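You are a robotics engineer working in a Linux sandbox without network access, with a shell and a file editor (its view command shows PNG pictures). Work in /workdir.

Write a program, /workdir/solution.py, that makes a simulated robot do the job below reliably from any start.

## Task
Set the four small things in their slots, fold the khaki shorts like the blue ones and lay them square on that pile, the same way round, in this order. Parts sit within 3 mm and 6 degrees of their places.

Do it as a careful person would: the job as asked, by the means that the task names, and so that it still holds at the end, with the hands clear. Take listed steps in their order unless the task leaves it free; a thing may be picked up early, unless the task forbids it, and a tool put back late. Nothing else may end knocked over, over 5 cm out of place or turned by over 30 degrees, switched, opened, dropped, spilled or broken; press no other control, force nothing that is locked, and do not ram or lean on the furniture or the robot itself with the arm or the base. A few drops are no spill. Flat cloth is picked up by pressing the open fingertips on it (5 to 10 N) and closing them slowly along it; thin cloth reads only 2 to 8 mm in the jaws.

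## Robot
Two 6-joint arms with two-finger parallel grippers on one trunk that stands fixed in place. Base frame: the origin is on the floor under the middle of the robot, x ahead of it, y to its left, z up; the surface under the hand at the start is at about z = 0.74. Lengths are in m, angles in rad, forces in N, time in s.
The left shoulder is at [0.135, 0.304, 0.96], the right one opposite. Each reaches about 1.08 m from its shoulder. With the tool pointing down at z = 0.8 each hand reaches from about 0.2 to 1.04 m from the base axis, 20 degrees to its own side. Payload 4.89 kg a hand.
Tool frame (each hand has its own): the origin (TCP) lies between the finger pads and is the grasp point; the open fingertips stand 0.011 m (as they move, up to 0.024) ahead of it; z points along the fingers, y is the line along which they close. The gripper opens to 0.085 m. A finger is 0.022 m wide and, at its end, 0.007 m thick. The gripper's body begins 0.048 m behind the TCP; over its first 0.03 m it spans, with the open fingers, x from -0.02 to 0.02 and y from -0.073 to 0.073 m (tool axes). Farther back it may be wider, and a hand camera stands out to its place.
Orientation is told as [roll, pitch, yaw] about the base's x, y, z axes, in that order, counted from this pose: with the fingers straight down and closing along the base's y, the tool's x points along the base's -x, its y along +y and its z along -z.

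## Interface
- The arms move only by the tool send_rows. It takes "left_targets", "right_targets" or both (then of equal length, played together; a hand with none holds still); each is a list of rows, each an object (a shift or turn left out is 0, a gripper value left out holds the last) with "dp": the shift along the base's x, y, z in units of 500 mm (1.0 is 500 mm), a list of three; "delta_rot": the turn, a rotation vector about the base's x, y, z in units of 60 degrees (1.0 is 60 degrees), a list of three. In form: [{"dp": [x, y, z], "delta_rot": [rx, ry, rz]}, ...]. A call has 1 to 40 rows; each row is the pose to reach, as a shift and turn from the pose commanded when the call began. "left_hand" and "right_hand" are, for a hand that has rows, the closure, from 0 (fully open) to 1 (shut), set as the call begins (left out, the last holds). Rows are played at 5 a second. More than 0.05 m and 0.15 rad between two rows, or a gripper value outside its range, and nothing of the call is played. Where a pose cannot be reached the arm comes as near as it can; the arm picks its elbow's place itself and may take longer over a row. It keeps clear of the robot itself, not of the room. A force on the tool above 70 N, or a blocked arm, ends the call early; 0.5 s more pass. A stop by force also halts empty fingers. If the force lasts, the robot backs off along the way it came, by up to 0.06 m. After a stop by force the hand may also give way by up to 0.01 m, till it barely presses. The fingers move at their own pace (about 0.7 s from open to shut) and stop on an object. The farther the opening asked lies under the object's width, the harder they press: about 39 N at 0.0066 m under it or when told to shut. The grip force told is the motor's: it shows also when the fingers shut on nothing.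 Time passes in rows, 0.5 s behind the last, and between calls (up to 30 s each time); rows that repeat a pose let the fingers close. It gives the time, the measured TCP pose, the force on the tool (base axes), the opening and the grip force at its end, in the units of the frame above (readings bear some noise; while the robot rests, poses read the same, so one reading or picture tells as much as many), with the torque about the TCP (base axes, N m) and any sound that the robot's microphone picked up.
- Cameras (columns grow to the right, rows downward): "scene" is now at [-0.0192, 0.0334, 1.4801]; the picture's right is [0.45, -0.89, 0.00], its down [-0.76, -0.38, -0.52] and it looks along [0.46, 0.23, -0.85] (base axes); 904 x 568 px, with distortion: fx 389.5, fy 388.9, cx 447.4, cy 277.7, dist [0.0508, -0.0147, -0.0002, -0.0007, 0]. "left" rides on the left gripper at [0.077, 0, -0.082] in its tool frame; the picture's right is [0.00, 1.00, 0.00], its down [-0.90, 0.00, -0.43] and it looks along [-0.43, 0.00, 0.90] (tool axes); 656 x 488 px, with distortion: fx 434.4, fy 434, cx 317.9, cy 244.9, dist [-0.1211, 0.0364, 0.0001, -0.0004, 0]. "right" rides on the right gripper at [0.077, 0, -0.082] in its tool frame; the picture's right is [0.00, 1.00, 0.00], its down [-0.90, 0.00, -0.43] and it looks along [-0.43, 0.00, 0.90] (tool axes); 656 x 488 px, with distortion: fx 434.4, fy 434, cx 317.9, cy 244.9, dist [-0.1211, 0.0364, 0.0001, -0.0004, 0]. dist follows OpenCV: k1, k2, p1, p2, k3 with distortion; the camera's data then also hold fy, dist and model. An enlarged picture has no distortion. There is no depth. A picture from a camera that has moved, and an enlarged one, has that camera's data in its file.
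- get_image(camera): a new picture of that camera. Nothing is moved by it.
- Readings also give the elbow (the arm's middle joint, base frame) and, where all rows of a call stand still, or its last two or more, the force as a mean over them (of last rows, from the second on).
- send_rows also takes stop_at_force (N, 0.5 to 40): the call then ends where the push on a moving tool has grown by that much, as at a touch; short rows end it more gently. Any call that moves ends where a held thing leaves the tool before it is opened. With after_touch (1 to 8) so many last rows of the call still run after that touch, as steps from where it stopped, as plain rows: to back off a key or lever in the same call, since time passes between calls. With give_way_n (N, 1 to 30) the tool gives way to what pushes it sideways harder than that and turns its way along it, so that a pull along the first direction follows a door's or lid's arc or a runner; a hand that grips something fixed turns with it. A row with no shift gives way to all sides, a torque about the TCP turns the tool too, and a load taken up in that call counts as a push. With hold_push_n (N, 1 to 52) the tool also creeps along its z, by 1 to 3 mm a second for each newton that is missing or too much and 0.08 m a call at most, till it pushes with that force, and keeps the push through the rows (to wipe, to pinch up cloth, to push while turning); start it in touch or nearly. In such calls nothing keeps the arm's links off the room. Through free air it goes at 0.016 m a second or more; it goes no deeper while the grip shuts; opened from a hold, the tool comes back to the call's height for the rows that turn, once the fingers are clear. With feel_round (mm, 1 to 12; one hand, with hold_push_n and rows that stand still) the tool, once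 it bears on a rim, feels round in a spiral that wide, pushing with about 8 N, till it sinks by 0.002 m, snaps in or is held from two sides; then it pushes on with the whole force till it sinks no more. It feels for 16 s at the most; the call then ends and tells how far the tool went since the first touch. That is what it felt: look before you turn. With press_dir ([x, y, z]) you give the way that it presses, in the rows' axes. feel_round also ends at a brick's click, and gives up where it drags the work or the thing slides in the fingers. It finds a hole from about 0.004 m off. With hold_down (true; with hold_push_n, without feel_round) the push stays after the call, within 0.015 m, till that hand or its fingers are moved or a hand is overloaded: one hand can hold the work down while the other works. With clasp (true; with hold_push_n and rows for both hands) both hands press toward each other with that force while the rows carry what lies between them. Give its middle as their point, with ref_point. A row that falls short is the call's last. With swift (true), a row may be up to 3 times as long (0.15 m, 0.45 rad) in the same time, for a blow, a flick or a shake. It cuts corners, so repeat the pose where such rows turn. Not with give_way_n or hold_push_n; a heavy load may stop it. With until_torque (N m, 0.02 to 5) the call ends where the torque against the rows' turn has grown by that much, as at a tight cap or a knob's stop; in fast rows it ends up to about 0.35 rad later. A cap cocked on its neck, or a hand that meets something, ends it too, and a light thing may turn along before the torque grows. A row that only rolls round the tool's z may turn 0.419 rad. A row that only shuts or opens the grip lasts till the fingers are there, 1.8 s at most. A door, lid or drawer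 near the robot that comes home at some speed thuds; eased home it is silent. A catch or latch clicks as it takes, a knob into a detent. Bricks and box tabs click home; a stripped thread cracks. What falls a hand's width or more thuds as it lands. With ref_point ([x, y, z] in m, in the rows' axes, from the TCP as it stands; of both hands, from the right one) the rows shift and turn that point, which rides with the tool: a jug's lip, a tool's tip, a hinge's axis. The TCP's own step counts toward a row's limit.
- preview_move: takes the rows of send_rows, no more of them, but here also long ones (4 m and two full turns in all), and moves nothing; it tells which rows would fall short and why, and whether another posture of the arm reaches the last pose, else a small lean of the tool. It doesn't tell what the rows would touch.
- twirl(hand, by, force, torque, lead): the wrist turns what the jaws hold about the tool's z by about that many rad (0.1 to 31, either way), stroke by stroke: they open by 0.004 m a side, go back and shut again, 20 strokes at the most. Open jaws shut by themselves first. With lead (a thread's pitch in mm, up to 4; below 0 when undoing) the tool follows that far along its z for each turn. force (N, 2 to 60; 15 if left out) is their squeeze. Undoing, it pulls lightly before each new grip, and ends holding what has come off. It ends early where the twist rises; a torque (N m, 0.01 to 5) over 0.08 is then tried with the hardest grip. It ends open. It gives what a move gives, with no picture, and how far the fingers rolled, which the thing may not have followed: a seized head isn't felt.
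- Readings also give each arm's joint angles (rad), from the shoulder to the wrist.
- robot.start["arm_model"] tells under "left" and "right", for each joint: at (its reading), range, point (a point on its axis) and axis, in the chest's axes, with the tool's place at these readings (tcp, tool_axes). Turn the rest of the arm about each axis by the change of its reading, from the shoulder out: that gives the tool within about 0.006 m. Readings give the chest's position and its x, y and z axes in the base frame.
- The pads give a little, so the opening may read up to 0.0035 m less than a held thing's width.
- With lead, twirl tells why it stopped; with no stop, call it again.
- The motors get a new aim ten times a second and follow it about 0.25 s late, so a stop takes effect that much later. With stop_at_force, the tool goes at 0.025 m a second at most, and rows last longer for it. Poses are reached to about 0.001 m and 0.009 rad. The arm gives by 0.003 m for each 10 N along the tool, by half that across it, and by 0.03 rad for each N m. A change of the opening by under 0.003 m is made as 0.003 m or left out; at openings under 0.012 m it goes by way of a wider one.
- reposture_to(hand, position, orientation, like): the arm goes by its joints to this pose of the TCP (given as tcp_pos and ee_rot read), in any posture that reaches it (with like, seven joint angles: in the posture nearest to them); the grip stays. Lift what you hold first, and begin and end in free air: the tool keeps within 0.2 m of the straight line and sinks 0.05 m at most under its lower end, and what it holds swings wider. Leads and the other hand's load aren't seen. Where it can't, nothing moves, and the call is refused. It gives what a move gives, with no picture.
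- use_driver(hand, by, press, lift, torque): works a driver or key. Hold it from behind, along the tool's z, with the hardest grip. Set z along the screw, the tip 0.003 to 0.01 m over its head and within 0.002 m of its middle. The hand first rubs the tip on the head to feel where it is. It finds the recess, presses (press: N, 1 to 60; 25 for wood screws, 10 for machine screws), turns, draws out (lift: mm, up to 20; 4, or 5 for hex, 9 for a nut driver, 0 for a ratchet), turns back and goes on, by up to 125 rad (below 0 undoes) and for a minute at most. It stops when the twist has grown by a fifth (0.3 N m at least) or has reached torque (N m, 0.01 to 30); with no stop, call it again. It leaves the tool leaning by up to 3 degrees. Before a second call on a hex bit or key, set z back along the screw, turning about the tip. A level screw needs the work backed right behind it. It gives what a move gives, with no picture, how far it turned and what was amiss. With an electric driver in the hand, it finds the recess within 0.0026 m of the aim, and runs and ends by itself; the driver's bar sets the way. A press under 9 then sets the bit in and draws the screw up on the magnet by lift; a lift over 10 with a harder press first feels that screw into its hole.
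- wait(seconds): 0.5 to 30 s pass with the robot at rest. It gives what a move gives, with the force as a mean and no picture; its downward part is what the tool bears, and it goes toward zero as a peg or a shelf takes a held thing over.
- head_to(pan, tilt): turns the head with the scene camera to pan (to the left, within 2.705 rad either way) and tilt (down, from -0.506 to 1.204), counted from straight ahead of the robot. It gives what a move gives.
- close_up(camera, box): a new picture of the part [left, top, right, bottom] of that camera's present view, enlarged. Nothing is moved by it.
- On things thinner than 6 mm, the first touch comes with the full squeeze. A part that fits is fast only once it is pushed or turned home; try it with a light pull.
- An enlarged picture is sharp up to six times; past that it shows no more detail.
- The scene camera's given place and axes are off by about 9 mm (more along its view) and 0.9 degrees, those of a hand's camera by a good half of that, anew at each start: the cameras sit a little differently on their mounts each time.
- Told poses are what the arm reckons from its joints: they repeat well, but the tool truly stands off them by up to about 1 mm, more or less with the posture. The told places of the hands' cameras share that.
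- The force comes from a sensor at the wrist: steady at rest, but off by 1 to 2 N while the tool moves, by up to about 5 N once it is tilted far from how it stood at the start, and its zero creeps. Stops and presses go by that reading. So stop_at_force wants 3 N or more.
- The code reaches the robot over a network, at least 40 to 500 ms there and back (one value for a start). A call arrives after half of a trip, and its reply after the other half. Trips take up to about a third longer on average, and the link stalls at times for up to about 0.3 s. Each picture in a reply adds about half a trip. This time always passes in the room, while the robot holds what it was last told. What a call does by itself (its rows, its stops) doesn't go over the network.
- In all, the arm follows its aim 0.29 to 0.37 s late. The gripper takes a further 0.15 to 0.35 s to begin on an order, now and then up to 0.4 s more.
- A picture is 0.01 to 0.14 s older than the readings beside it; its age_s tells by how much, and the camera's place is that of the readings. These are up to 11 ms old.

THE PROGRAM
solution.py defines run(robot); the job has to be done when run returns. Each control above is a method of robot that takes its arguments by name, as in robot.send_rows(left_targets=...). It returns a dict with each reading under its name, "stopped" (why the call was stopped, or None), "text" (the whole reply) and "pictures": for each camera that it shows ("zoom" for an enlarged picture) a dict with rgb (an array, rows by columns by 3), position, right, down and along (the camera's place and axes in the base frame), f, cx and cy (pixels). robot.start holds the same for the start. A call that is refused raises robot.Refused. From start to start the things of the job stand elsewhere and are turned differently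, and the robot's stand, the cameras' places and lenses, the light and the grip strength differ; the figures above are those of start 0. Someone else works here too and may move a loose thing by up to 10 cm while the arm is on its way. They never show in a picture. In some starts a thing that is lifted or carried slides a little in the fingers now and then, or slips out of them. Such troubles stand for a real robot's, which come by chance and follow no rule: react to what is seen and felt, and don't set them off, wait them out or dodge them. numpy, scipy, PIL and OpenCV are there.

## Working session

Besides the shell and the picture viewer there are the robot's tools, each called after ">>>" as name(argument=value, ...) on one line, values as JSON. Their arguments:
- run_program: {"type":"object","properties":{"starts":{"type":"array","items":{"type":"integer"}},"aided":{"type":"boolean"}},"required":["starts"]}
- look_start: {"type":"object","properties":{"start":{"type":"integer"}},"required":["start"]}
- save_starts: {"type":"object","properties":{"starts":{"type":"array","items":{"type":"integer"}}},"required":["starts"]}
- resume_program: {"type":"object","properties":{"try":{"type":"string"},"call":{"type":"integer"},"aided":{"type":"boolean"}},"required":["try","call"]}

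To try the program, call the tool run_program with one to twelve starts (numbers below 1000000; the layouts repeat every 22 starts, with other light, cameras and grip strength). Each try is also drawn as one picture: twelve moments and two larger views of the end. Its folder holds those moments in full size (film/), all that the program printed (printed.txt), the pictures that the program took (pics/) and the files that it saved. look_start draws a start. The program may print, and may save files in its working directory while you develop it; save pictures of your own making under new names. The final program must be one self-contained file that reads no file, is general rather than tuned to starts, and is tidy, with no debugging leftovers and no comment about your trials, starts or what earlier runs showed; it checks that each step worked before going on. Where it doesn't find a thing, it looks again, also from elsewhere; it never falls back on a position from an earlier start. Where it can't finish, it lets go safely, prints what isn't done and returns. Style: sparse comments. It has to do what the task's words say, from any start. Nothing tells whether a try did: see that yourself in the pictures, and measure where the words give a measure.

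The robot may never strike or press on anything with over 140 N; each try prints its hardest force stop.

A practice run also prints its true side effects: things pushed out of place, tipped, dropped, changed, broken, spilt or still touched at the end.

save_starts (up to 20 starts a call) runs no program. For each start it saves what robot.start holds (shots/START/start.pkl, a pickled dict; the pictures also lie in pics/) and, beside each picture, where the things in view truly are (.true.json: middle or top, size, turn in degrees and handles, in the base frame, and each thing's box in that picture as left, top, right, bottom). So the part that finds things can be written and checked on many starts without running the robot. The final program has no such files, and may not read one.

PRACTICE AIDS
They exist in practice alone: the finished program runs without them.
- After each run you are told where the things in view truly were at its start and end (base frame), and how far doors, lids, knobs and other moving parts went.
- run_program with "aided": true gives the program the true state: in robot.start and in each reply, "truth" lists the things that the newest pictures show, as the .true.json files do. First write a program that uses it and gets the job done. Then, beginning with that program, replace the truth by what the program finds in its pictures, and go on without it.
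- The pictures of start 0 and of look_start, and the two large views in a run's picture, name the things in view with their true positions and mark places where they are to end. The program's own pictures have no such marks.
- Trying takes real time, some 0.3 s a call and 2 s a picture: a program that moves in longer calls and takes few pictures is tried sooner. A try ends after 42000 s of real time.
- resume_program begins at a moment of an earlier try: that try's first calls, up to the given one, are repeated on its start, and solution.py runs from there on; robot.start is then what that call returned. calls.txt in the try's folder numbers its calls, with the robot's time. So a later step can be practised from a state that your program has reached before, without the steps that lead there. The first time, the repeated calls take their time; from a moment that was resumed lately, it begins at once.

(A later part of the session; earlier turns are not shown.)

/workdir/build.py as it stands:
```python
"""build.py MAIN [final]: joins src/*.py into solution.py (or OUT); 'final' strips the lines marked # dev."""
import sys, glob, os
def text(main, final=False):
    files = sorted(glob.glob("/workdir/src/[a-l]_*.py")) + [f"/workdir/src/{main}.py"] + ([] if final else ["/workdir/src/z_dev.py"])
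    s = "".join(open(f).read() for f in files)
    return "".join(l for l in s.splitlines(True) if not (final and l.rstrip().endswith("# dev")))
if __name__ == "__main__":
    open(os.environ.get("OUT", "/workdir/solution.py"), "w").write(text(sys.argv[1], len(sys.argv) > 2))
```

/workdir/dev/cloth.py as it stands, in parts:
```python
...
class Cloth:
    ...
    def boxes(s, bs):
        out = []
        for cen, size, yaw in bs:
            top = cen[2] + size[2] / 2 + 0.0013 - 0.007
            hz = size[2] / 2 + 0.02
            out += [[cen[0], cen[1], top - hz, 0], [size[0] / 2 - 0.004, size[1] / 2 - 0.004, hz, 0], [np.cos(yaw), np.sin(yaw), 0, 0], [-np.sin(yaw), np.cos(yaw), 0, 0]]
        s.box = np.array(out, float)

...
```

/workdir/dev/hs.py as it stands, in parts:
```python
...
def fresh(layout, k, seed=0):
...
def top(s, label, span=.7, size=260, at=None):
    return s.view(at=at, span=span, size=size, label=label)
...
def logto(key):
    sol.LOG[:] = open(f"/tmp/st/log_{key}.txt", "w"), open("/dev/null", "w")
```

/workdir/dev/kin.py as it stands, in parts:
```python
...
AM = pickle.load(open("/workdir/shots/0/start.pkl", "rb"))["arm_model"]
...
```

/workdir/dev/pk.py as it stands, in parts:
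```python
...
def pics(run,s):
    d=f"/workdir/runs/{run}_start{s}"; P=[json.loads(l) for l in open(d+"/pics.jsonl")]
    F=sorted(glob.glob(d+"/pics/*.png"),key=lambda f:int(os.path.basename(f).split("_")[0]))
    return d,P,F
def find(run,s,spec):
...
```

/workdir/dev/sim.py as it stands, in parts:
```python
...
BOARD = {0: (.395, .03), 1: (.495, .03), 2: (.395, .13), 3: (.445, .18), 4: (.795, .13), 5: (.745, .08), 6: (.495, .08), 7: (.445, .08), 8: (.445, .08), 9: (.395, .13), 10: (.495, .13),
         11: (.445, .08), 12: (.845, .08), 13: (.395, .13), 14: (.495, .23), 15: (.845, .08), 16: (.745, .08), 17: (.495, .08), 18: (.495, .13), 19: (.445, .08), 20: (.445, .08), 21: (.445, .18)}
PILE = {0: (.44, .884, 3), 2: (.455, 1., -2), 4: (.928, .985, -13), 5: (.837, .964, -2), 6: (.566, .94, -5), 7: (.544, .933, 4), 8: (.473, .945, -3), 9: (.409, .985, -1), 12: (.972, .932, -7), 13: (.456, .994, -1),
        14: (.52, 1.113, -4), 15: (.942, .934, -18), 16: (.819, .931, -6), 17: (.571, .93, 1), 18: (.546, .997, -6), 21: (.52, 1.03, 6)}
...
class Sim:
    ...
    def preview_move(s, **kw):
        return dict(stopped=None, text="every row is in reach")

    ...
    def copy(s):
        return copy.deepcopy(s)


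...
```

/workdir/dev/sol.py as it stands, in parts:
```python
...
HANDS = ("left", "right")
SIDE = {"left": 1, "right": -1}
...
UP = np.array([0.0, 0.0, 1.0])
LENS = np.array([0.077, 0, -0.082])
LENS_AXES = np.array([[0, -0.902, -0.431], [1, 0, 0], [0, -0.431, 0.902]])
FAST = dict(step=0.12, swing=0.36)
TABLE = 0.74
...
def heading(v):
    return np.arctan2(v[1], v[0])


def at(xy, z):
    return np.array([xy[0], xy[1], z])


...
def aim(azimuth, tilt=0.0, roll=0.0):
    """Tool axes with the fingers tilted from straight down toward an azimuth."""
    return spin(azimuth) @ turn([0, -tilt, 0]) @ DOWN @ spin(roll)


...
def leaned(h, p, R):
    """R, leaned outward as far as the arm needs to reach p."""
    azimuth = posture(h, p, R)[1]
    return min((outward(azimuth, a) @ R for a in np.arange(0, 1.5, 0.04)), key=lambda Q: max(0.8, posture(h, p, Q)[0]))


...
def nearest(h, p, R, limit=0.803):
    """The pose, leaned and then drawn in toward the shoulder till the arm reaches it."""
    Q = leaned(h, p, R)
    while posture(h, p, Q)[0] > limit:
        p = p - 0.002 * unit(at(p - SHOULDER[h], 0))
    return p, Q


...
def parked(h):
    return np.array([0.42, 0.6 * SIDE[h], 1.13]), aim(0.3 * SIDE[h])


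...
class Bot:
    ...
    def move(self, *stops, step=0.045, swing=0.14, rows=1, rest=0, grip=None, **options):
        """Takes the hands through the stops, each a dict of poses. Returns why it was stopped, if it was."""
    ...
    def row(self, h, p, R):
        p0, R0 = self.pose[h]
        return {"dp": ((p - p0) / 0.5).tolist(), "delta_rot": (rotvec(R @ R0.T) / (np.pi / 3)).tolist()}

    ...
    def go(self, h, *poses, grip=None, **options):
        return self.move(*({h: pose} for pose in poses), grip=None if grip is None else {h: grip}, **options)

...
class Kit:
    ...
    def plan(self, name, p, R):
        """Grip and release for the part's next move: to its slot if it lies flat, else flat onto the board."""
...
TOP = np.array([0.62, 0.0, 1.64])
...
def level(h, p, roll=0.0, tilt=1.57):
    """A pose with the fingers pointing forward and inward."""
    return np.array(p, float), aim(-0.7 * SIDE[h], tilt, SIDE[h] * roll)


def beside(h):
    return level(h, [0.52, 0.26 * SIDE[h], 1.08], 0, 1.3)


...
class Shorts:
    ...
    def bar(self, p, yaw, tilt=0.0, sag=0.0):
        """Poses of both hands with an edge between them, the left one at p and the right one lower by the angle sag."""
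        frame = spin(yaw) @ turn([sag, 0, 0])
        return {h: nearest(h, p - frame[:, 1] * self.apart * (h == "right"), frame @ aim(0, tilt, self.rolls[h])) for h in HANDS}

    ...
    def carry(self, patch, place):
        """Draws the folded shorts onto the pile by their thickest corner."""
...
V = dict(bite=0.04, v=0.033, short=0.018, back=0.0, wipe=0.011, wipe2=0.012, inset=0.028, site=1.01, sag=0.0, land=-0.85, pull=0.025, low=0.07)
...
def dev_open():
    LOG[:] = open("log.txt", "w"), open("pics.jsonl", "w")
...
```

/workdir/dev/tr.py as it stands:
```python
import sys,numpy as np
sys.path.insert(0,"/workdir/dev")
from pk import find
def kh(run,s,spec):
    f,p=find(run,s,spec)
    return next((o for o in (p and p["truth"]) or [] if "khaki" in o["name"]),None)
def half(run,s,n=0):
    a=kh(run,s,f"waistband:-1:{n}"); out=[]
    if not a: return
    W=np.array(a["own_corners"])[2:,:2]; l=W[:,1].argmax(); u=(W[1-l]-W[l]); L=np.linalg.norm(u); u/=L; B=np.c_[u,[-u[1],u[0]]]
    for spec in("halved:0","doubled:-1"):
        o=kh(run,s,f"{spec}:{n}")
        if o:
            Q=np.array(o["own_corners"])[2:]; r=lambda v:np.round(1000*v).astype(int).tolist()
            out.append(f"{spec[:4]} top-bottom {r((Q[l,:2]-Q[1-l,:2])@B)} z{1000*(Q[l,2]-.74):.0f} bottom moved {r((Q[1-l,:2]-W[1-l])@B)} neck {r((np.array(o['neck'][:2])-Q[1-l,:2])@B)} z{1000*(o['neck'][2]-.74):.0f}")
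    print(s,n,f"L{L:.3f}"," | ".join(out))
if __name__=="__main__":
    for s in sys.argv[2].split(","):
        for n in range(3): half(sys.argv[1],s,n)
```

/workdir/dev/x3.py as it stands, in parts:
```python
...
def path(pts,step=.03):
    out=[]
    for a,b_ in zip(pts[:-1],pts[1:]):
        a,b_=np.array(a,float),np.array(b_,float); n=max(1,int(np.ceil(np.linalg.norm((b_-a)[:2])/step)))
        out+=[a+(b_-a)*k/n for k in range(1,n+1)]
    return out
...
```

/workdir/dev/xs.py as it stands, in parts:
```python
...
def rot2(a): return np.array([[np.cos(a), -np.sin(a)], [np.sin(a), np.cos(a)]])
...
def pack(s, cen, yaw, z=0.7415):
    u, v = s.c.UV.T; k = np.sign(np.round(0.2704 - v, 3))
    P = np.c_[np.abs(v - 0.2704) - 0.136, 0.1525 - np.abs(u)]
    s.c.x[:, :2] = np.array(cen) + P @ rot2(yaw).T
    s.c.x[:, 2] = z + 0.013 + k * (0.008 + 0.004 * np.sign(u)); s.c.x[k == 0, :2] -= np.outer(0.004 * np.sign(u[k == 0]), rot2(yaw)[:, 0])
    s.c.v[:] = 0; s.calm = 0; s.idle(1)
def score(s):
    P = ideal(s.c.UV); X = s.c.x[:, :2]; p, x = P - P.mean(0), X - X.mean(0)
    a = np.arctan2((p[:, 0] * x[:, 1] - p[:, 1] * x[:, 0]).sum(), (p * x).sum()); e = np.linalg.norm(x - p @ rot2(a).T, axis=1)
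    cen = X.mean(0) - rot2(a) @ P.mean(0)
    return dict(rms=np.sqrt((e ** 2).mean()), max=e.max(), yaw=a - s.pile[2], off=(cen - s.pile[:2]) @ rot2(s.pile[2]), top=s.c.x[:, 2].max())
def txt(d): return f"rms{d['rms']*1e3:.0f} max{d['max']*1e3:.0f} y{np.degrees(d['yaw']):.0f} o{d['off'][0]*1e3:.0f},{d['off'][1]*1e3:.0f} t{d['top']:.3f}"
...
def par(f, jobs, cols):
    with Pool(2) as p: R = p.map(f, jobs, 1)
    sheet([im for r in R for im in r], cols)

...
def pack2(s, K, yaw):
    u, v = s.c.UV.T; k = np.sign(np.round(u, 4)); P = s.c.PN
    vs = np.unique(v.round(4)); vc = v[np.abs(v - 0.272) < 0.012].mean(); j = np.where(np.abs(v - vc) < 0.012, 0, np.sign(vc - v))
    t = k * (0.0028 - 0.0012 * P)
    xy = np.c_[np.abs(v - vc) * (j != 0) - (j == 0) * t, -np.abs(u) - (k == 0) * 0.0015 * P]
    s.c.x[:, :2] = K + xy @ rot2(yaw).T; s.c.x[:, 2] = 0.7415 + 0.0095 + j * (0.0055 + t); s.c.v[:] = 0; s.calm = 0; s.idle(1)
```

```bash
cd /workdir
cat > src/m_prev.py <<'E'


def run(robot):
    dev_open()
    try:
        b = Bot(robot); out = open("probe.txt", "w")
        def pv(*stops):
            args = {h + "_targets": [b.row(h, *s[h]) for s in stops] for h in stops[0]}
            return robot.preview_move(**args)["text"]
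        b.move({h: parked(h) for h in HANDS}, **FAST)
        b.move({"right": level("right", TOP, 1.57), "left": beside("left")}, **FAST)
        R = aim(-0.45, 1.13); b.go("left", (at([.635, .01], .97) - R @ (LENS + 0.3 * LENS_AXES[:, 2]), R), **FAST)
        print(b.state["text"][:300], file=out)
        seen = set()
        for az in (0.7, 1.0, 1.3):
            for tilt in (1.57, 1.3):
                for back in (.11, .07):
                    line = ""
                    for x in (.53, .58, .63, .68, .73):
                        for y in (-.08, 0, .08):
                            R = aim(-az, tilt); p = np.array([x, y, 1.0]); under = p - .062 * UP
                            t = pv({"left": (under - back * R[:, 2], R)}, {"left": (under, R)}, {"left": (p, R)})
                            line += "." if "every row is in reach" in t else "M" if "would meet" in t else "x"
                            key = "".join(c for c in t if not c.isdigit())[:150]
                            if key not in seen: seen.add(key); print(x, y, t, file=out)
                        line += " "
                    print("TIP", az, tilt, back, line, file=out, flush=True)
        b.move({h: (np.array([.58, .3 * SIDE[h], 1.55]), aim(0, 0.9, 1.57 * SIDE[h])) for h in HANDS}, **FAST)
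        for tilt in (.25, 0, -.2):
            for z in (1.28, 1.15):
                line = ""
                for x in (.24, .28, .32, .36, .40, .44):
                    for y in (.44, .5, .55, .6, .65):
                        axes = {"left": aim(0, tilt, 1.2), "right": aim(0.5 * tilt, tilt, 0.5 * tilt - 1.57)}
                        P = {h: np.array([x, y + .3 * SIDE[h], z]) for h in HANDS}
                        t = pv({h: (P[h], leaned(h, P[h], axes[h])) for h in HANDS})
                        line += "." if "every row is in reach" in t else "M" if "would meet" in t else "x"
                        key = "".join(c for c in t if not c.isdigit())[:150]
                        if key not in seen: seen.add(key); print(x, y, t, file=out)
                    line += " "
                print("LAY", tilt, z, line, file=out, flush=True)
    except Exception:
        print(traceback.format_exc()[-400:])
E
python3 build.py m_prev
cd dev && cat > w3.py <<'E'
from hs import *
from xs import pack2
from sim import PILE, BOARD as BD
def f(job):
    layout,k,var=job; logto(f"tow{layout}_{k}"); V0=dict(sol.V); sol.V.update(var)
    sh=fresh(layout,k); s=sh.bot.robot; bx,by=s.board; yaw=-.85; y=by+.3
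    x=min(bx+.12,.06+np.sqrt(1.04**2-(y+.42)**2)); K=np.array([x,y])+rot2(yaw)@[-.02,.26]
    pack2(s,K,yaw); sh.last=K+rot2(yaw)@[.136,-.15]
    patch,place,fault=sh.pack(yaw,TABLE+.004,TABLE+.014); sh.carry(patch,place)
    s.H["left"].p=np.array([0,2,1.]); r=txt(score(s)); print(layout,k,var,r,flush=True); sol.V.update(V0)
    return [top(s,f"{layout} {k} {list(var.values())} {r[:22]}",size=240,span=.55)]
if __name__=="__main__": par(f,[(L,k,v) for v in eval(sys.argv[2]) for k in eval(sys.argv[3]) for L in eval(sys.argv[1])],6)
E
nohup python3 w3.py "[15,12,4,5,16,14]" "[dict(low=.07),dict(low=.13),dict(low=.19)]" "[1]" > /tmp/w3.txt 2>&1 &
```

```text
(no output)
```

>>> run_program(starts=[154], aided=true)

```text
start 154: the program ran to its end; ended at 140 s after 364 calls; force stops 0; side effects: none; picture: runs/016_start154/film.png
truly, at the start (base frame, m): sorting magnet middle [0.279, -0.094, 0.757], turned -13.0 degrees; yellow chalk middle [0.361, 0.138, 0.761], turned 65.0 degrees; insulating tape middle [0.283, -0.015, 0.761], turned -90.0 degrees; rubbing stone middle [0.353, -0.047, 0.762], turned 94.0 degrees; khaki work shorts middle [0.359, 0.504, 0.775], its own corners (two of the hem, then the upper outer ends) [[0.407, 0.49, 0.741], [0.4, 0.611, 0.741], [0.291, 0.62, 0.744], [0.267, 0.472, 0.743]], the middle of its top edge [0.338, 0.576, 0.741], 17% lying open; slotted caddy middle [0.473, 0.03, 0.759], turned -90.0 degrees; small board middle [0.395, 0.03, 0.746], turned -90.0 degrees
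truly, at the end (base frame, m): sorting magnet middle [0.279, -0.094, 0.757], turned -13.0 degrees; yellow chalk middle [0.361, 0.138, 0.761], turned 65.0 degrees; insulating tape middle [0.283, -0.015, 0.761], turned -90.0 degrees; rubbing stone middle [0.353, -0.047, 0.762], turned 94.0 degrees; khaki work shorts middle [0.359, 0.504, 0.775], its own corners (two of the hem, then the upper outer ends) [[0.407, 0.49, 0.741], [0.4, 0.611, 0.741], [0.291, 0.62, 0.744], [0.267, 0.472, 0.743]], the middle of its top edge [0.338, 0.576, 0.741], 17% lying open
```

```bash
cd /workdir && cut -c1-520 runs/016_start154/probe.txt | head -70; cat /tmp/w3.txt
```

```text
clock: 7.0
left_tcp_pos: [0.4612, 0.0937, 1.0029]
left_ee_rot: [-0.001, -1.131, -0.447]
left_force: [-0.3, 1.9, 0.8]
left_torque: [-0.02, 0.2, -0.22]
left_width: 0.0851
left_gripper_force: 0.1
left_joint angles: [0.4, 0.197, 0.0, 2.546, 3.875, 1.527, -0.021]
left_elbow: [0.134, 0.381, 1.3769]
right_
0.53 -0.08 every row is in reach
0.53 0 left hand would fall short: row 1, 2 (row 1: joint 4 at its end (1 is at the shoulder); short by 0.016 m and 0.105 rad; another posture of the arm reaches the last pose)
0.58 0 left hand would fall short: row 1 (row 1: joint 4 at its end (1 is at the shoulder); short by 0.006 m and 0.035 rad; another posture of the arm reaches the last pose)
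TIP 0.7 1.57 0.11 .xx .xx ..x ... ... 
TIP 0.7 1.57 0.07 .xx ..x ... ... ... 
TIP 0.7 1.3 0.11 ... ... ... ... ... 
TIP 0.7 1.3 0.07 ... ... ... ... ... 
TIP 1.0 1.57 0.11 .xx ... ... ... ... 
TIP 1.0 1.57 0.07 ..x ... ... ... ... 
TIP 1.0 1.3 0.11 ... ... ... ... ... 
TIP 1.0 1.3 0.07 ... ... ... ... ... 
0.53 0.08 left hand would fall short: row 1 (row 1: the arm can't take that pose from this posture; short by 0.014 m and 0.105 rad; another posture of the arm reaches the last pose)
TIP 1.3 1.57 0.11 ..x ..x ... ... ... 
TIP 1.3 1.57 0.07 ... ... ... ... ... 
TIP 1.3 1.3 0.11 ... ... ... ... ... 
TIP 1.3 1.3 0.07 ... ... ... ... ... 
0.24 0.55 right hand would fall short: row 1 (row 1: the arm would meet the other arm; short by 0.026 m and 0.017 rad; another posture of the arm reaches the last pose)
LAY 0.25 1.28 ..MM. ..M.. ..... ..... ..... ..... 
LAY 0.25 1.15 MMMMM MMMMM ...MM ..... ..... ..... 
LAY 0 1.28 ..M.. ..... ..... ..... ..... ..... 
LAY 0 1.15 MMMMM ...M. ..... ..... ..... ..... 
LAY -0.2 1.28 ..... ..... ..... ..... ..... ..... 
LAY -0.2 1.15 ..... ..... ..... ..... ..... ..... 
15 1 {'low': 0.07} rms23 max66 y14 o30,67 t0.819
12 1 {'low': 0.07} rms23 max85 y1 o13,32 t0.839
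5 1 {'low': 0.07} rms21 max59 y10 o20,39 t0.816
4 1 {'low': 0.07} rms27 max70 y7 o20,56 t0.822
14 1 {'low': 0.07} rms17 max72 y-0 o14,17 t0.830
16 1 {'low': 0.07} rms19 max54 y10 o9,34 t0.809
12 1 {'low': 0.13} rms25 max72 y3 o-7,35 t0.836
15 1 {'low': 0.13} rms25 max70 y10 o26,61 t0.835
5 1 {'low': 0.13} rms20 max62 y7 o23,36 t0.812
4 1 {'low': 0.13} rms22 max49 y9 o7,59 t0.819
14 1 {'low': 0.13} rms11 max49 y5 o5,26 t0.820
16 1 {'low': 0.13} rms19 max59 y4 o21,32 t0.810
15 1 {'low': 0.19} rms23 max71 y12 o28,65 t0.832
12 1 {'low': 0.19} rms21 max72 y1 o9,31 t0.837
4 1 {'low': 0.19} rms24 max64 y5 o25,54 t0.835
5 1 {'low': 0.19} rms25 max61 y10 o14,36 t0.815
16 1 {'low': 0.19} rms21 max65 y4 o12,26 t0.814
14 1 {'low': 0.19} rms11 max63 y5 o-1,26 t0.811
```

View /workdir/pics/m.png

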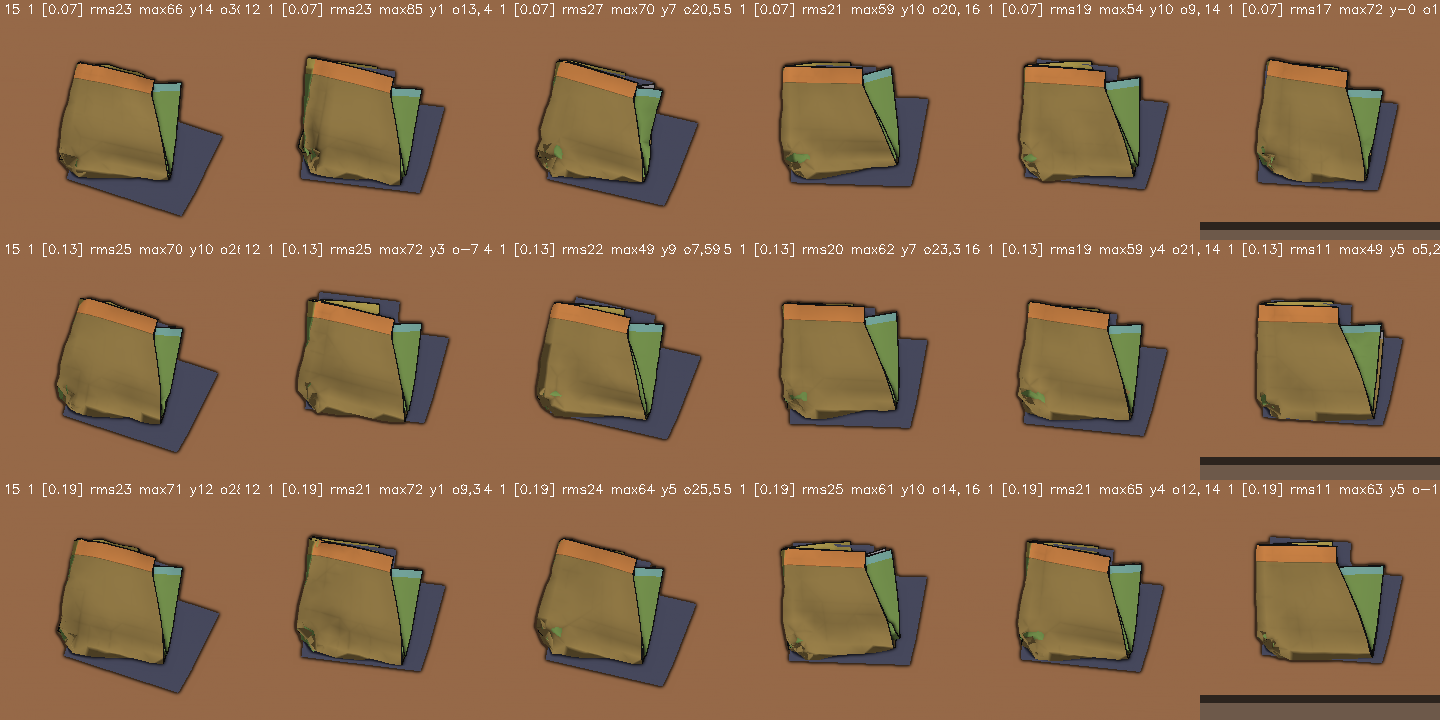

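```bash
cd /workdir/dev && sed -n 1,28p xs.py | cut -c1-220; grep -n "mu\b\|mu=" cloth.py | head -8 | cut -c1-200; python3 -c "
import sys; sys.path.insert(0,'.')
from kin import AM
for j in AM['left']['joints']: print(j['at'], j['range'])"
```

```text
from sim import *
from lib import *
import sys, os
from multiprocessing import Pool
VC = 0.275
def ideal(UV):
    u, v = UV.T
    return np.c_[np.abs(v - VC) - 0.136, 0.1525 - np.abs(u) * 0.985]
def rot2(a): return np.array([[np.cos(a), -np.sin(a)], [np.sin(a), np.cos(a)]])
def doubled(s, C, down, z=0.7415):
    u, v = s.c.UV.T; d = np.array([np.cos(down), np.sin(down)]); a = np.array([-d[1], d[0]])
    s.c.x[:, :2] = np.array(C) + np.abs(u)[:, None] * a + v[:, None] * d
    s.c.x[:, 2] = z + 0.004 + 0.004 * np.sign(u); s.c.v[:] = 0; s.calm = 0; s.idle(1)
def pack(s, cen, yaw, z=0.7415):
    u, v = s.c.UV.T; k = np.sign(np.round(0.2704 - v, 3))
    P = np.c_[np.abs(v - 0.2704) - 0.136, 0.1525 - np.abs(u)]
    s.c.x[:, :2] = np.array(cen) + P @ rot2(yaw).T
    s.c.x[:, 2] = z + 0.013 + k * (0.008 + 0.004 * np.sign(u)); s.c.x[k == 0, :2] -= np.outer(0.004 * np.sign(u[k == 0]), rot2(yaw)[:, 0])
    s.c.v[:] = 0; s.calm = 0; s.idle(1)
def score(s):
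    P = ideal(s.c.UV); X = s.c.x[:, :2]; p, x = P - P.mean(0), X - X.mean(0)
    a = np.arctan2((p[:, 0] * x[:, 1] - p[:, 1] * x[:, 0]).sum(), (p * x).sum()); e = np.linalg.norm(x - p @ rot2(a).T, axis=1)
    cen = X.mean(0) - rot2(a) @ P.mean(0)
    return dict(rms=np.sqrt((e ** 2).mean()), max=e.max(), yaw=a - s.pile[2], off=(cen - s.pile[:2]) @ rot2(s.pile[2]), top=s.c.x[:, 2].max())
def txt(d): return f"rms{d['rms']*1e3:.0f} max{d['max']*1e3:.0f} y{np.degrees(d['yaw']):.0f} o{d['off'][0]*1e3:.0f},{d['off'][1]*1e3:.0f} t{d['top']:.3f}"
PARS = [dict(c=.018, comp=.02, mu=.8, mus=.5), dict(c=.021, comp=.05, mu=.6, mus=.6), dict(c=.025, comp=.02, mu=.5, mus=.3), dict(c=.02, comp=.01, mu=1.0, mus=.8)]
def away(b, h="left"):
    b.go(h, grip=0.5); b.go(h, b.pos[h] - 0.06 * b.rot[h][:, 2] + [0, 0, .03]); b.go(h, b.pos[h] + [-.2, -.3, .3], step=.12)
44:         dt: "f", sub: "i", alpha: "f", damp: "f", air: "f", bdamp: "f", th: "f", mu: "f", mus: "f", comp: "f"):
116:                        x[i] += nn * d - e1 * min(1.0, mu * d / sqrt(dot(e1, e1) + 1e-24))
149:    def __init__(s, c=0.02, mu=0.6, mus=0.4, damp=0.6, air=0.5, alpha=0.25, th=0.003, dt=0.0005, res=(9, 11, 7), comp=1.0):
151:        s.par = dict(mu=mu, mus=mus, damp=damp, air=air, alpha=alpha, th=th, dt=dt, comp=comp)
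209:             p["dt"], sub, p["alpha"], p["damp"], p["air"], 0.004, p["th"], p["mu"], p["mus"], p["comp"])Traceback (most recent call last):
  File "<string>", line 4, in <module>
    for j in AM['left']['joints']: print(j['at'], j['range'])
             ~~~~~~~~~~^^^^^^^^^^
KeyError: 'joints'
```

```bash
cd /workdir/dev && cat > w4.py <<'E'
from hs import *
from xs import pack2, ideal
def f(job):
    layout,k,nopile=job; logto(f"tow{layout}_{k}")
    sh=fresh(layout,k); s=sh.bot.robot; b=sh.bot; bx,by=s.board; yaw=-.85; y=by+.3
    if nopile: s.B=s.B[:3]; s.c.boxes(s.B)
    x=min(bx+.12,.06+np.sqrt(1.04**2-(y+.42)**2)); K=np.array([x,y])+rot2(yaw)@[-.02,.26]
    pack2(s,K,yaw); sh.last=K+rot2(yaw)@[.136,-.15]
    patch,place,fault=sh.pack(yaw,TABLE+.004,TABLE+.014)
    rec=[]; st=s.step; plan=[]
    def step(*a,**k):
        st(*a,**k)
        if plan and s.H["left"].held and (not rec or np.linalg.norm(s.H["left"].p[:2]-rec[-1][0])>.02): d=score(s); rec.append((s.H["left"].p[:2].copy(),d["yaw"]+s.pile[2]+2.31,heading(s.H["left"].p[:2]-s.c.x[:,:2].mean(0)),np.linalg.norm(s.H["left"].p[:2]-s.c.x[:,:2].mean(0))))
    s.step=step; ot=sol.tow
    def tw(*a): plan[:]=ot(*a); return plan
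    sol.tow=tw; sh.carry(patch,place); sol.tow=ot
    P,H=plan; out=[f"== {job} {txt(score(s))}"]
    for p,a,c,r in rec[::3]+rec[-1:]:
        i=np.linalg.norm(P-p,axis=1).argmin(); out.append(f"{p[0]:.2f},{p[1]:.2f} model {H[i]:.2f} shape {a:.2f} com {c:.2f} r {r:.2f}")
    print("\n".join(out),flush=True); return [top(s,"",size=100)]
if __name__=="__main__": par(f,[(15,1,0),(15,1,1),(15,3,0),(6,1,0)],6)
E
time python3 w4.py
```

```text
== (15, 1, 1) rms13 max63 y14 o7,70 t0.780
0.90,0.54 model 1.47 shape 1.46 com 1.48 r 0.14
0.95,0.58 model 1.28 shape 1.27 com 1.29 r 0.13
1.00,0.61 model 1.10 shape 1.14 com 1.17 r 0.12
1.06,0.63 model 1.02 shape 0.97 com 1.06 r 0.11
1.08,0.69 model 1.04 shape 1.06 com 1.22 r 0.10
1.08,0.75 model 1.18 shape 1.21 com 1.43 r 0.10
1.05,0.81 model 1.35 shape 1.44 com 1.67 r 0.11
1.03,0.86 model 1.48 shape 1.62 com 1.84 r 0.11
1.00,0.92 model 1.59 shape 1.77 com 1.99 r 0.11
0.97,0.97 model 1.69 shape 1.91 com 2.11 r 0.11
0.94,1.03 model 1.78 shape 2.03 com 2.20 r 0.12
0.90,1.07 model 1.93 shape 2.17 com 2.31 r 0.12
0.88,1.09 model 1.93 shape 2.22 com 2.34 r 0.12
== (15, 1, 0) rms23 max66 y14 o30,67 t0.819
0.90,0.54 model 1.47 shape 1.46 com 1.48 r 0.14
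0.95,0.58 model 1.28 shape 1.27 com 1.29 r 0.13
1.00,0.61 model 1.10 shape 1.14 com 1.17 r 0.12
1.06,0.63 model 1.02 shape 0.97 com 1.06 r 0.11
1.08,0.69 model 1.04 shape 1.06 com 1.22 r 0.10
1.08,0.75 model 1.18 shape 1.22 com 1.43 r 0.10
1.05,0.81 model 1.35 shape 1.56 com 1.72 r 0.11
1.03,0.86 model 1.48 shape 1.77 com 1.91 r 0.12
1.00,0.92 model 1.59 shape 1.95 com 2.06 r 0.13
0.97,0.97 model 1.69 shape 2.06 com 2.24 r 0.12
0.94,1.03 model 1.78 shape 2.13 com 2.26 r 0.13
0.90,1.07 model 1.93 shape 2.22 com 2.34 r 0.14
0.88,1.09 model 1.93 shape 2.25 com 2.38 r 0.14
== (6, 1, 0) rms10 max59 y5 o-5,21 t0.808
0.79,0.55 model 1.48 shape 1.46 com 1.48 r 0.14
0.78,0.61 model 1.53 shape 1.53 com 1.54 r 0.13
0.76,0.66 model 1.62 shape 1.61 com 1.61 r 0.12
0.74,0.72 model 1.68 shape 1.68 com 1.67 r 0.12
0.72,0.78 model 1.74 shape 1.75 com 1.74 r 0.12
0.69,0.83 model 1.81 shape 1.82 com 1.82 r 0.12
0.66,0.88 model 1.90 shape 1.90 com 1.89 r 0.13
0.62,0.93 model 1.97 shape 2.10 com 2.03 r 0.13
0.58,0.98 model 2.03 shape 2.20 com 2.17 r 0.14
0.54,1.02 model 2.10 shape 2.21 com 2.21 r 0.15
0.49,1.06 model 2.19 shape 2.24 com 2.28 r 0.15
0.47,1.07 model 2.19 shape 2.26 com 2.26 r 0.15
== (15, 3, 0) rms39 max84 y-2 o13,36 t0.822
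0.90,0.54 model 1.49 shape 1.47 com 1.49 r 0.13
0.95,0.58 model 1.30 shape 1.26 com 1.29 r 0.13
1.00,0.61 model 1.11 shape 1.06 com 1.12 r 0.12
1.06,0.63 model 1.02 shape 0.86 com 0.97 r 0.10
1.08,0.69 model 1.04 shape 0.96 com 1.13 r 0.10
1.08,0.75 model 1.18 shape 1.16 com 1.39 r 0.10
1.05,0.81 model 1.35 shape 1.47 com 1.68 r 0.11
1.03,0.86 model 1.47 shape 1.74 com 1.86 r 0.12
1.00,0.92 model 1.59 shape 1.97 com 2.06 r 0.12
0.97,0.97 model 1.69 shape 2.12 com 2.18 r 0.13
0.94,1.03 model 1.78 shape 2.06 com 2.20 r 0.14
0.90,1.07 model 1.93 shape 2.06 com 2.21 r 0.15
0.88,1.09 model 1.93 shape 2.05 com 2.22 r 0.14
real	0m48.706s
user	1m31.279s
sys	0m0.230s
```

```bash
cd /workdir && cat > /tmp/c.py <<'E'
import sys,cv2,numpy as np
sys.path.insert(0,"/workdir/dev")
from pk import find
ims=[]
for s,spec,box in (("160","hanging:0",(130,250,470,568)),("169","hanging:0",(130,250,470,568)),("169","over site:0",(400,200,660,443)),("169","legs:0",(380,330,634,568))):
    f,p=find("015",s,spec); im=cv2.imread(f)[box[1]:box[3],box[0]:box[2]]; ims.append(np.uint8(np.clip(cv2.resize(im,(420,392),interpolation=cv2.INTER_CUBIC)*2.0,0,255)))
    print([o["own_corners"] for o in p["truth"] if "khaki" in o["name"]])
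cv2.imwrite("pics/m.png",np.hstack(ims))
E
python3 /tmp/c.py
```

```text
[[[0.669, 0.177, 0.788], [0.698, 0.2, 0.798], [0.623, 0.192, 1.274], [0.622, 0.195, 1.262]]]
[[[0.671, 0.168, 0.794], [0.611, 0.277, 0.733], [0.524, 0.386, 1.171], [0.619, 0.186, 1.273]]]
[[[0.981, -0.29, 0.771], [0.923, -0.16, 0.742], [0.833, -0.164, 1.161], [0.935, -0.333, 1.244]]]
[[[0.886, -0.309, 0.755], [0.905, -0.19, 0.742], [0.495, -0.138, 0.867], [0.574, -0.247, 0.99]]]
```

View /workdir/pics/m.png

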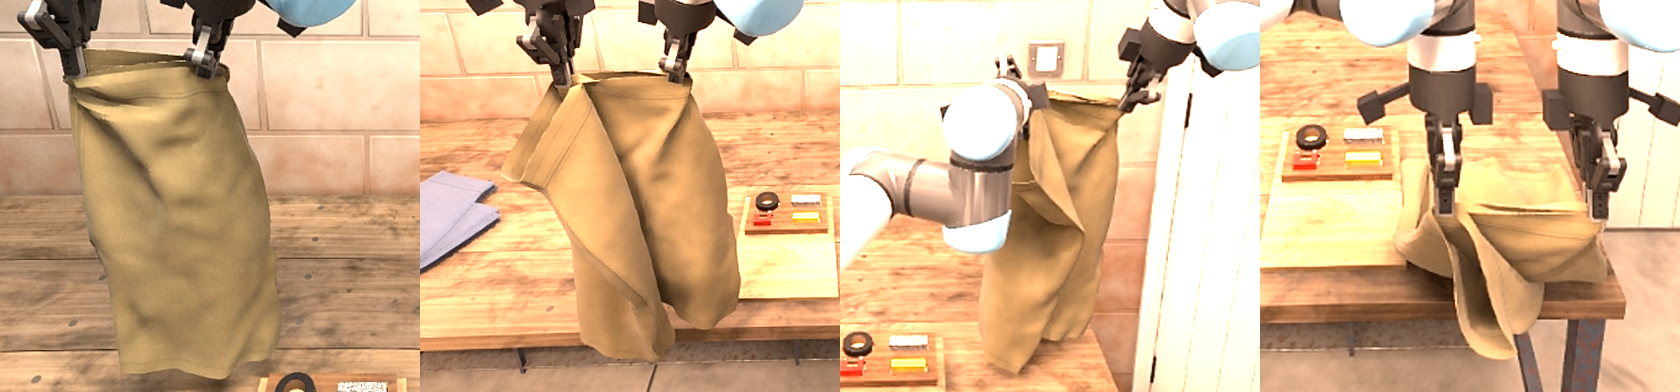

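```bash
cd /workdir && python3 dev/pk.py 015 3 600 'doubled,doubled:1,doubled:2' 169,160,154:1; for s in 169 160 154; do grep -A4 "doubled" runs/015_start$s/log.txt | tail -4 | cut -c1-140; done; python3 - <<'E'
import json
for s,t0,t1 in((169,255,267),(160,295,312),(154,405,425)):
  for l in open(f"/workdir/runs/015_start{s}/pics.jsonl"):
    p=json.loads(l)
    if t0<p["t"]<t1: print(s,p["t"],p["cam"],p["right_ee_rot"],[o["own_corners"][2:] for o in p["truth"] or [] if "khaki" in o["name"]])
E
```

```text
[257.6|3697] touch right | L [0.71, 0.577, 0.996] [-0.4, 0.1, 0.6] 0.0849 R [0.723, 0.299, 0.768] [-1.1, 0.1, 1.8] 0.0483 stopped in row 1 (
[261.1|3830] pinch right | L [0.71, 0.577, 0.996] [-0.8, 0.1, 0.4] 0.0849 R [0.724, 0.299, 0.769] [-1.1, -0.3, 7.5] 0.0099 
[266.0|3981] touch left | L [0.713, 0.456, 0.766] [-0.5, 0.0, 1.7] 0.048 R [0.723, 0.299, 0.775] [-0.1, 0.7, 1.1] 0.0096 stopped in row 1 (l
[269.4|4111] pinch left | L [0.715, 0.456, 0.769] [2.4, -1.5, 8.1] 0.0069 R [0.723, 0.299, 0.775] [-0.9, 0.6, 1.3] 0.0096 
[301.1|4210] touch right | L [0.529, 0.573, 0.997] [0.2, 0.2, -0.2] 0.0847 R [0.54, 0.313, 0.766] [-0.6, -1.1, 2.1] 0.0475 stopped in row 1 
[304.1|4296] pinch right | L [0.529, 0.573, 0.997] [0.3, 0.1, 0.1] 0.0847 R [0.54, 0.314, 0.768] [1.6, -0.1, 9.0] 0.0053 
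[309.8|4455] touch left | L [0.531, 0.454, 0.766] [0.0, 0.3, 1.3] 0.048 R [0.539, 0.313, 0.773] [0.2, -0.2, 0.5] 0.0053 stopped in row 1 (le
[313.7|4598] pinch left | L [0.532, 0.454, 0.77] [3.6, -0.6, 8.7] 0.0067 R [0.539, 0.313, 0.773] [-0.3, 0.6, 0.8] 0.0053 
[411.1|6285] touch right | L [0.542, 0.516, 0.996] [0.2, 0.2, 0.6] 0.0851 R [0.55, 0.258, 0.766] [-0.1, 0.7, 2.0] 0.0479 stopped in row 1 (r
[414.0|6330] pinch right | L [0.542, 0.516, 0.996] [0.0, 0.5, 0.5] 0.0851 R [0.552, 0.259, 0.771] [1.9, 1.3, 7.9] 0.0038 
[419.1|6428] touch left | L [0.544, 0.396, 0.766] [0.1, 0.4, 1.9] 0.0483 R [0.55, 0.259, 0.776] [0.9, 0.5, 1.5] 0.0035 stopped in row 1 (lef
[426.0|6592] pinch left | L [0.545, 0.395, 0.77] [2.0, -2.7, 8.0] 0.0063 R [0.55, 0.259, 0.777] [-0.3, 2.8, 1.3] 0.0035 
169 257.6 right [-0.178, -0.354, 1.686] [[[0.714, 0.29, 0.749], [0.729, 0.286, 0.755]]]
169 266.0 left [-0.178, -0.36, 1.686] [[[0.722, 0.291, 0.749], [0.722, 0.286, 0.755]]]
160 301.1 right [-0.166, -0.002, 1.623] [[[0.547, 0.295, 0.762], [0.53, 0.292, 0.749]]]
160 309.8 left [-0.167, 0.0, 1.623] [[[0.544, 0.292, 0.768], [0.54, 0.293, 0.757]]]
154 411.1 right [-0.173, -0.005, 1.621] [[[0.57, 0.227, 0.764], [0.542, 0.247, 0.748]]]
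154 419.1 left [-0.174, -0.007, 1.623] [[[0.558, 0.226, 0.767], [0.552, 0.247, 0.758]]]
```

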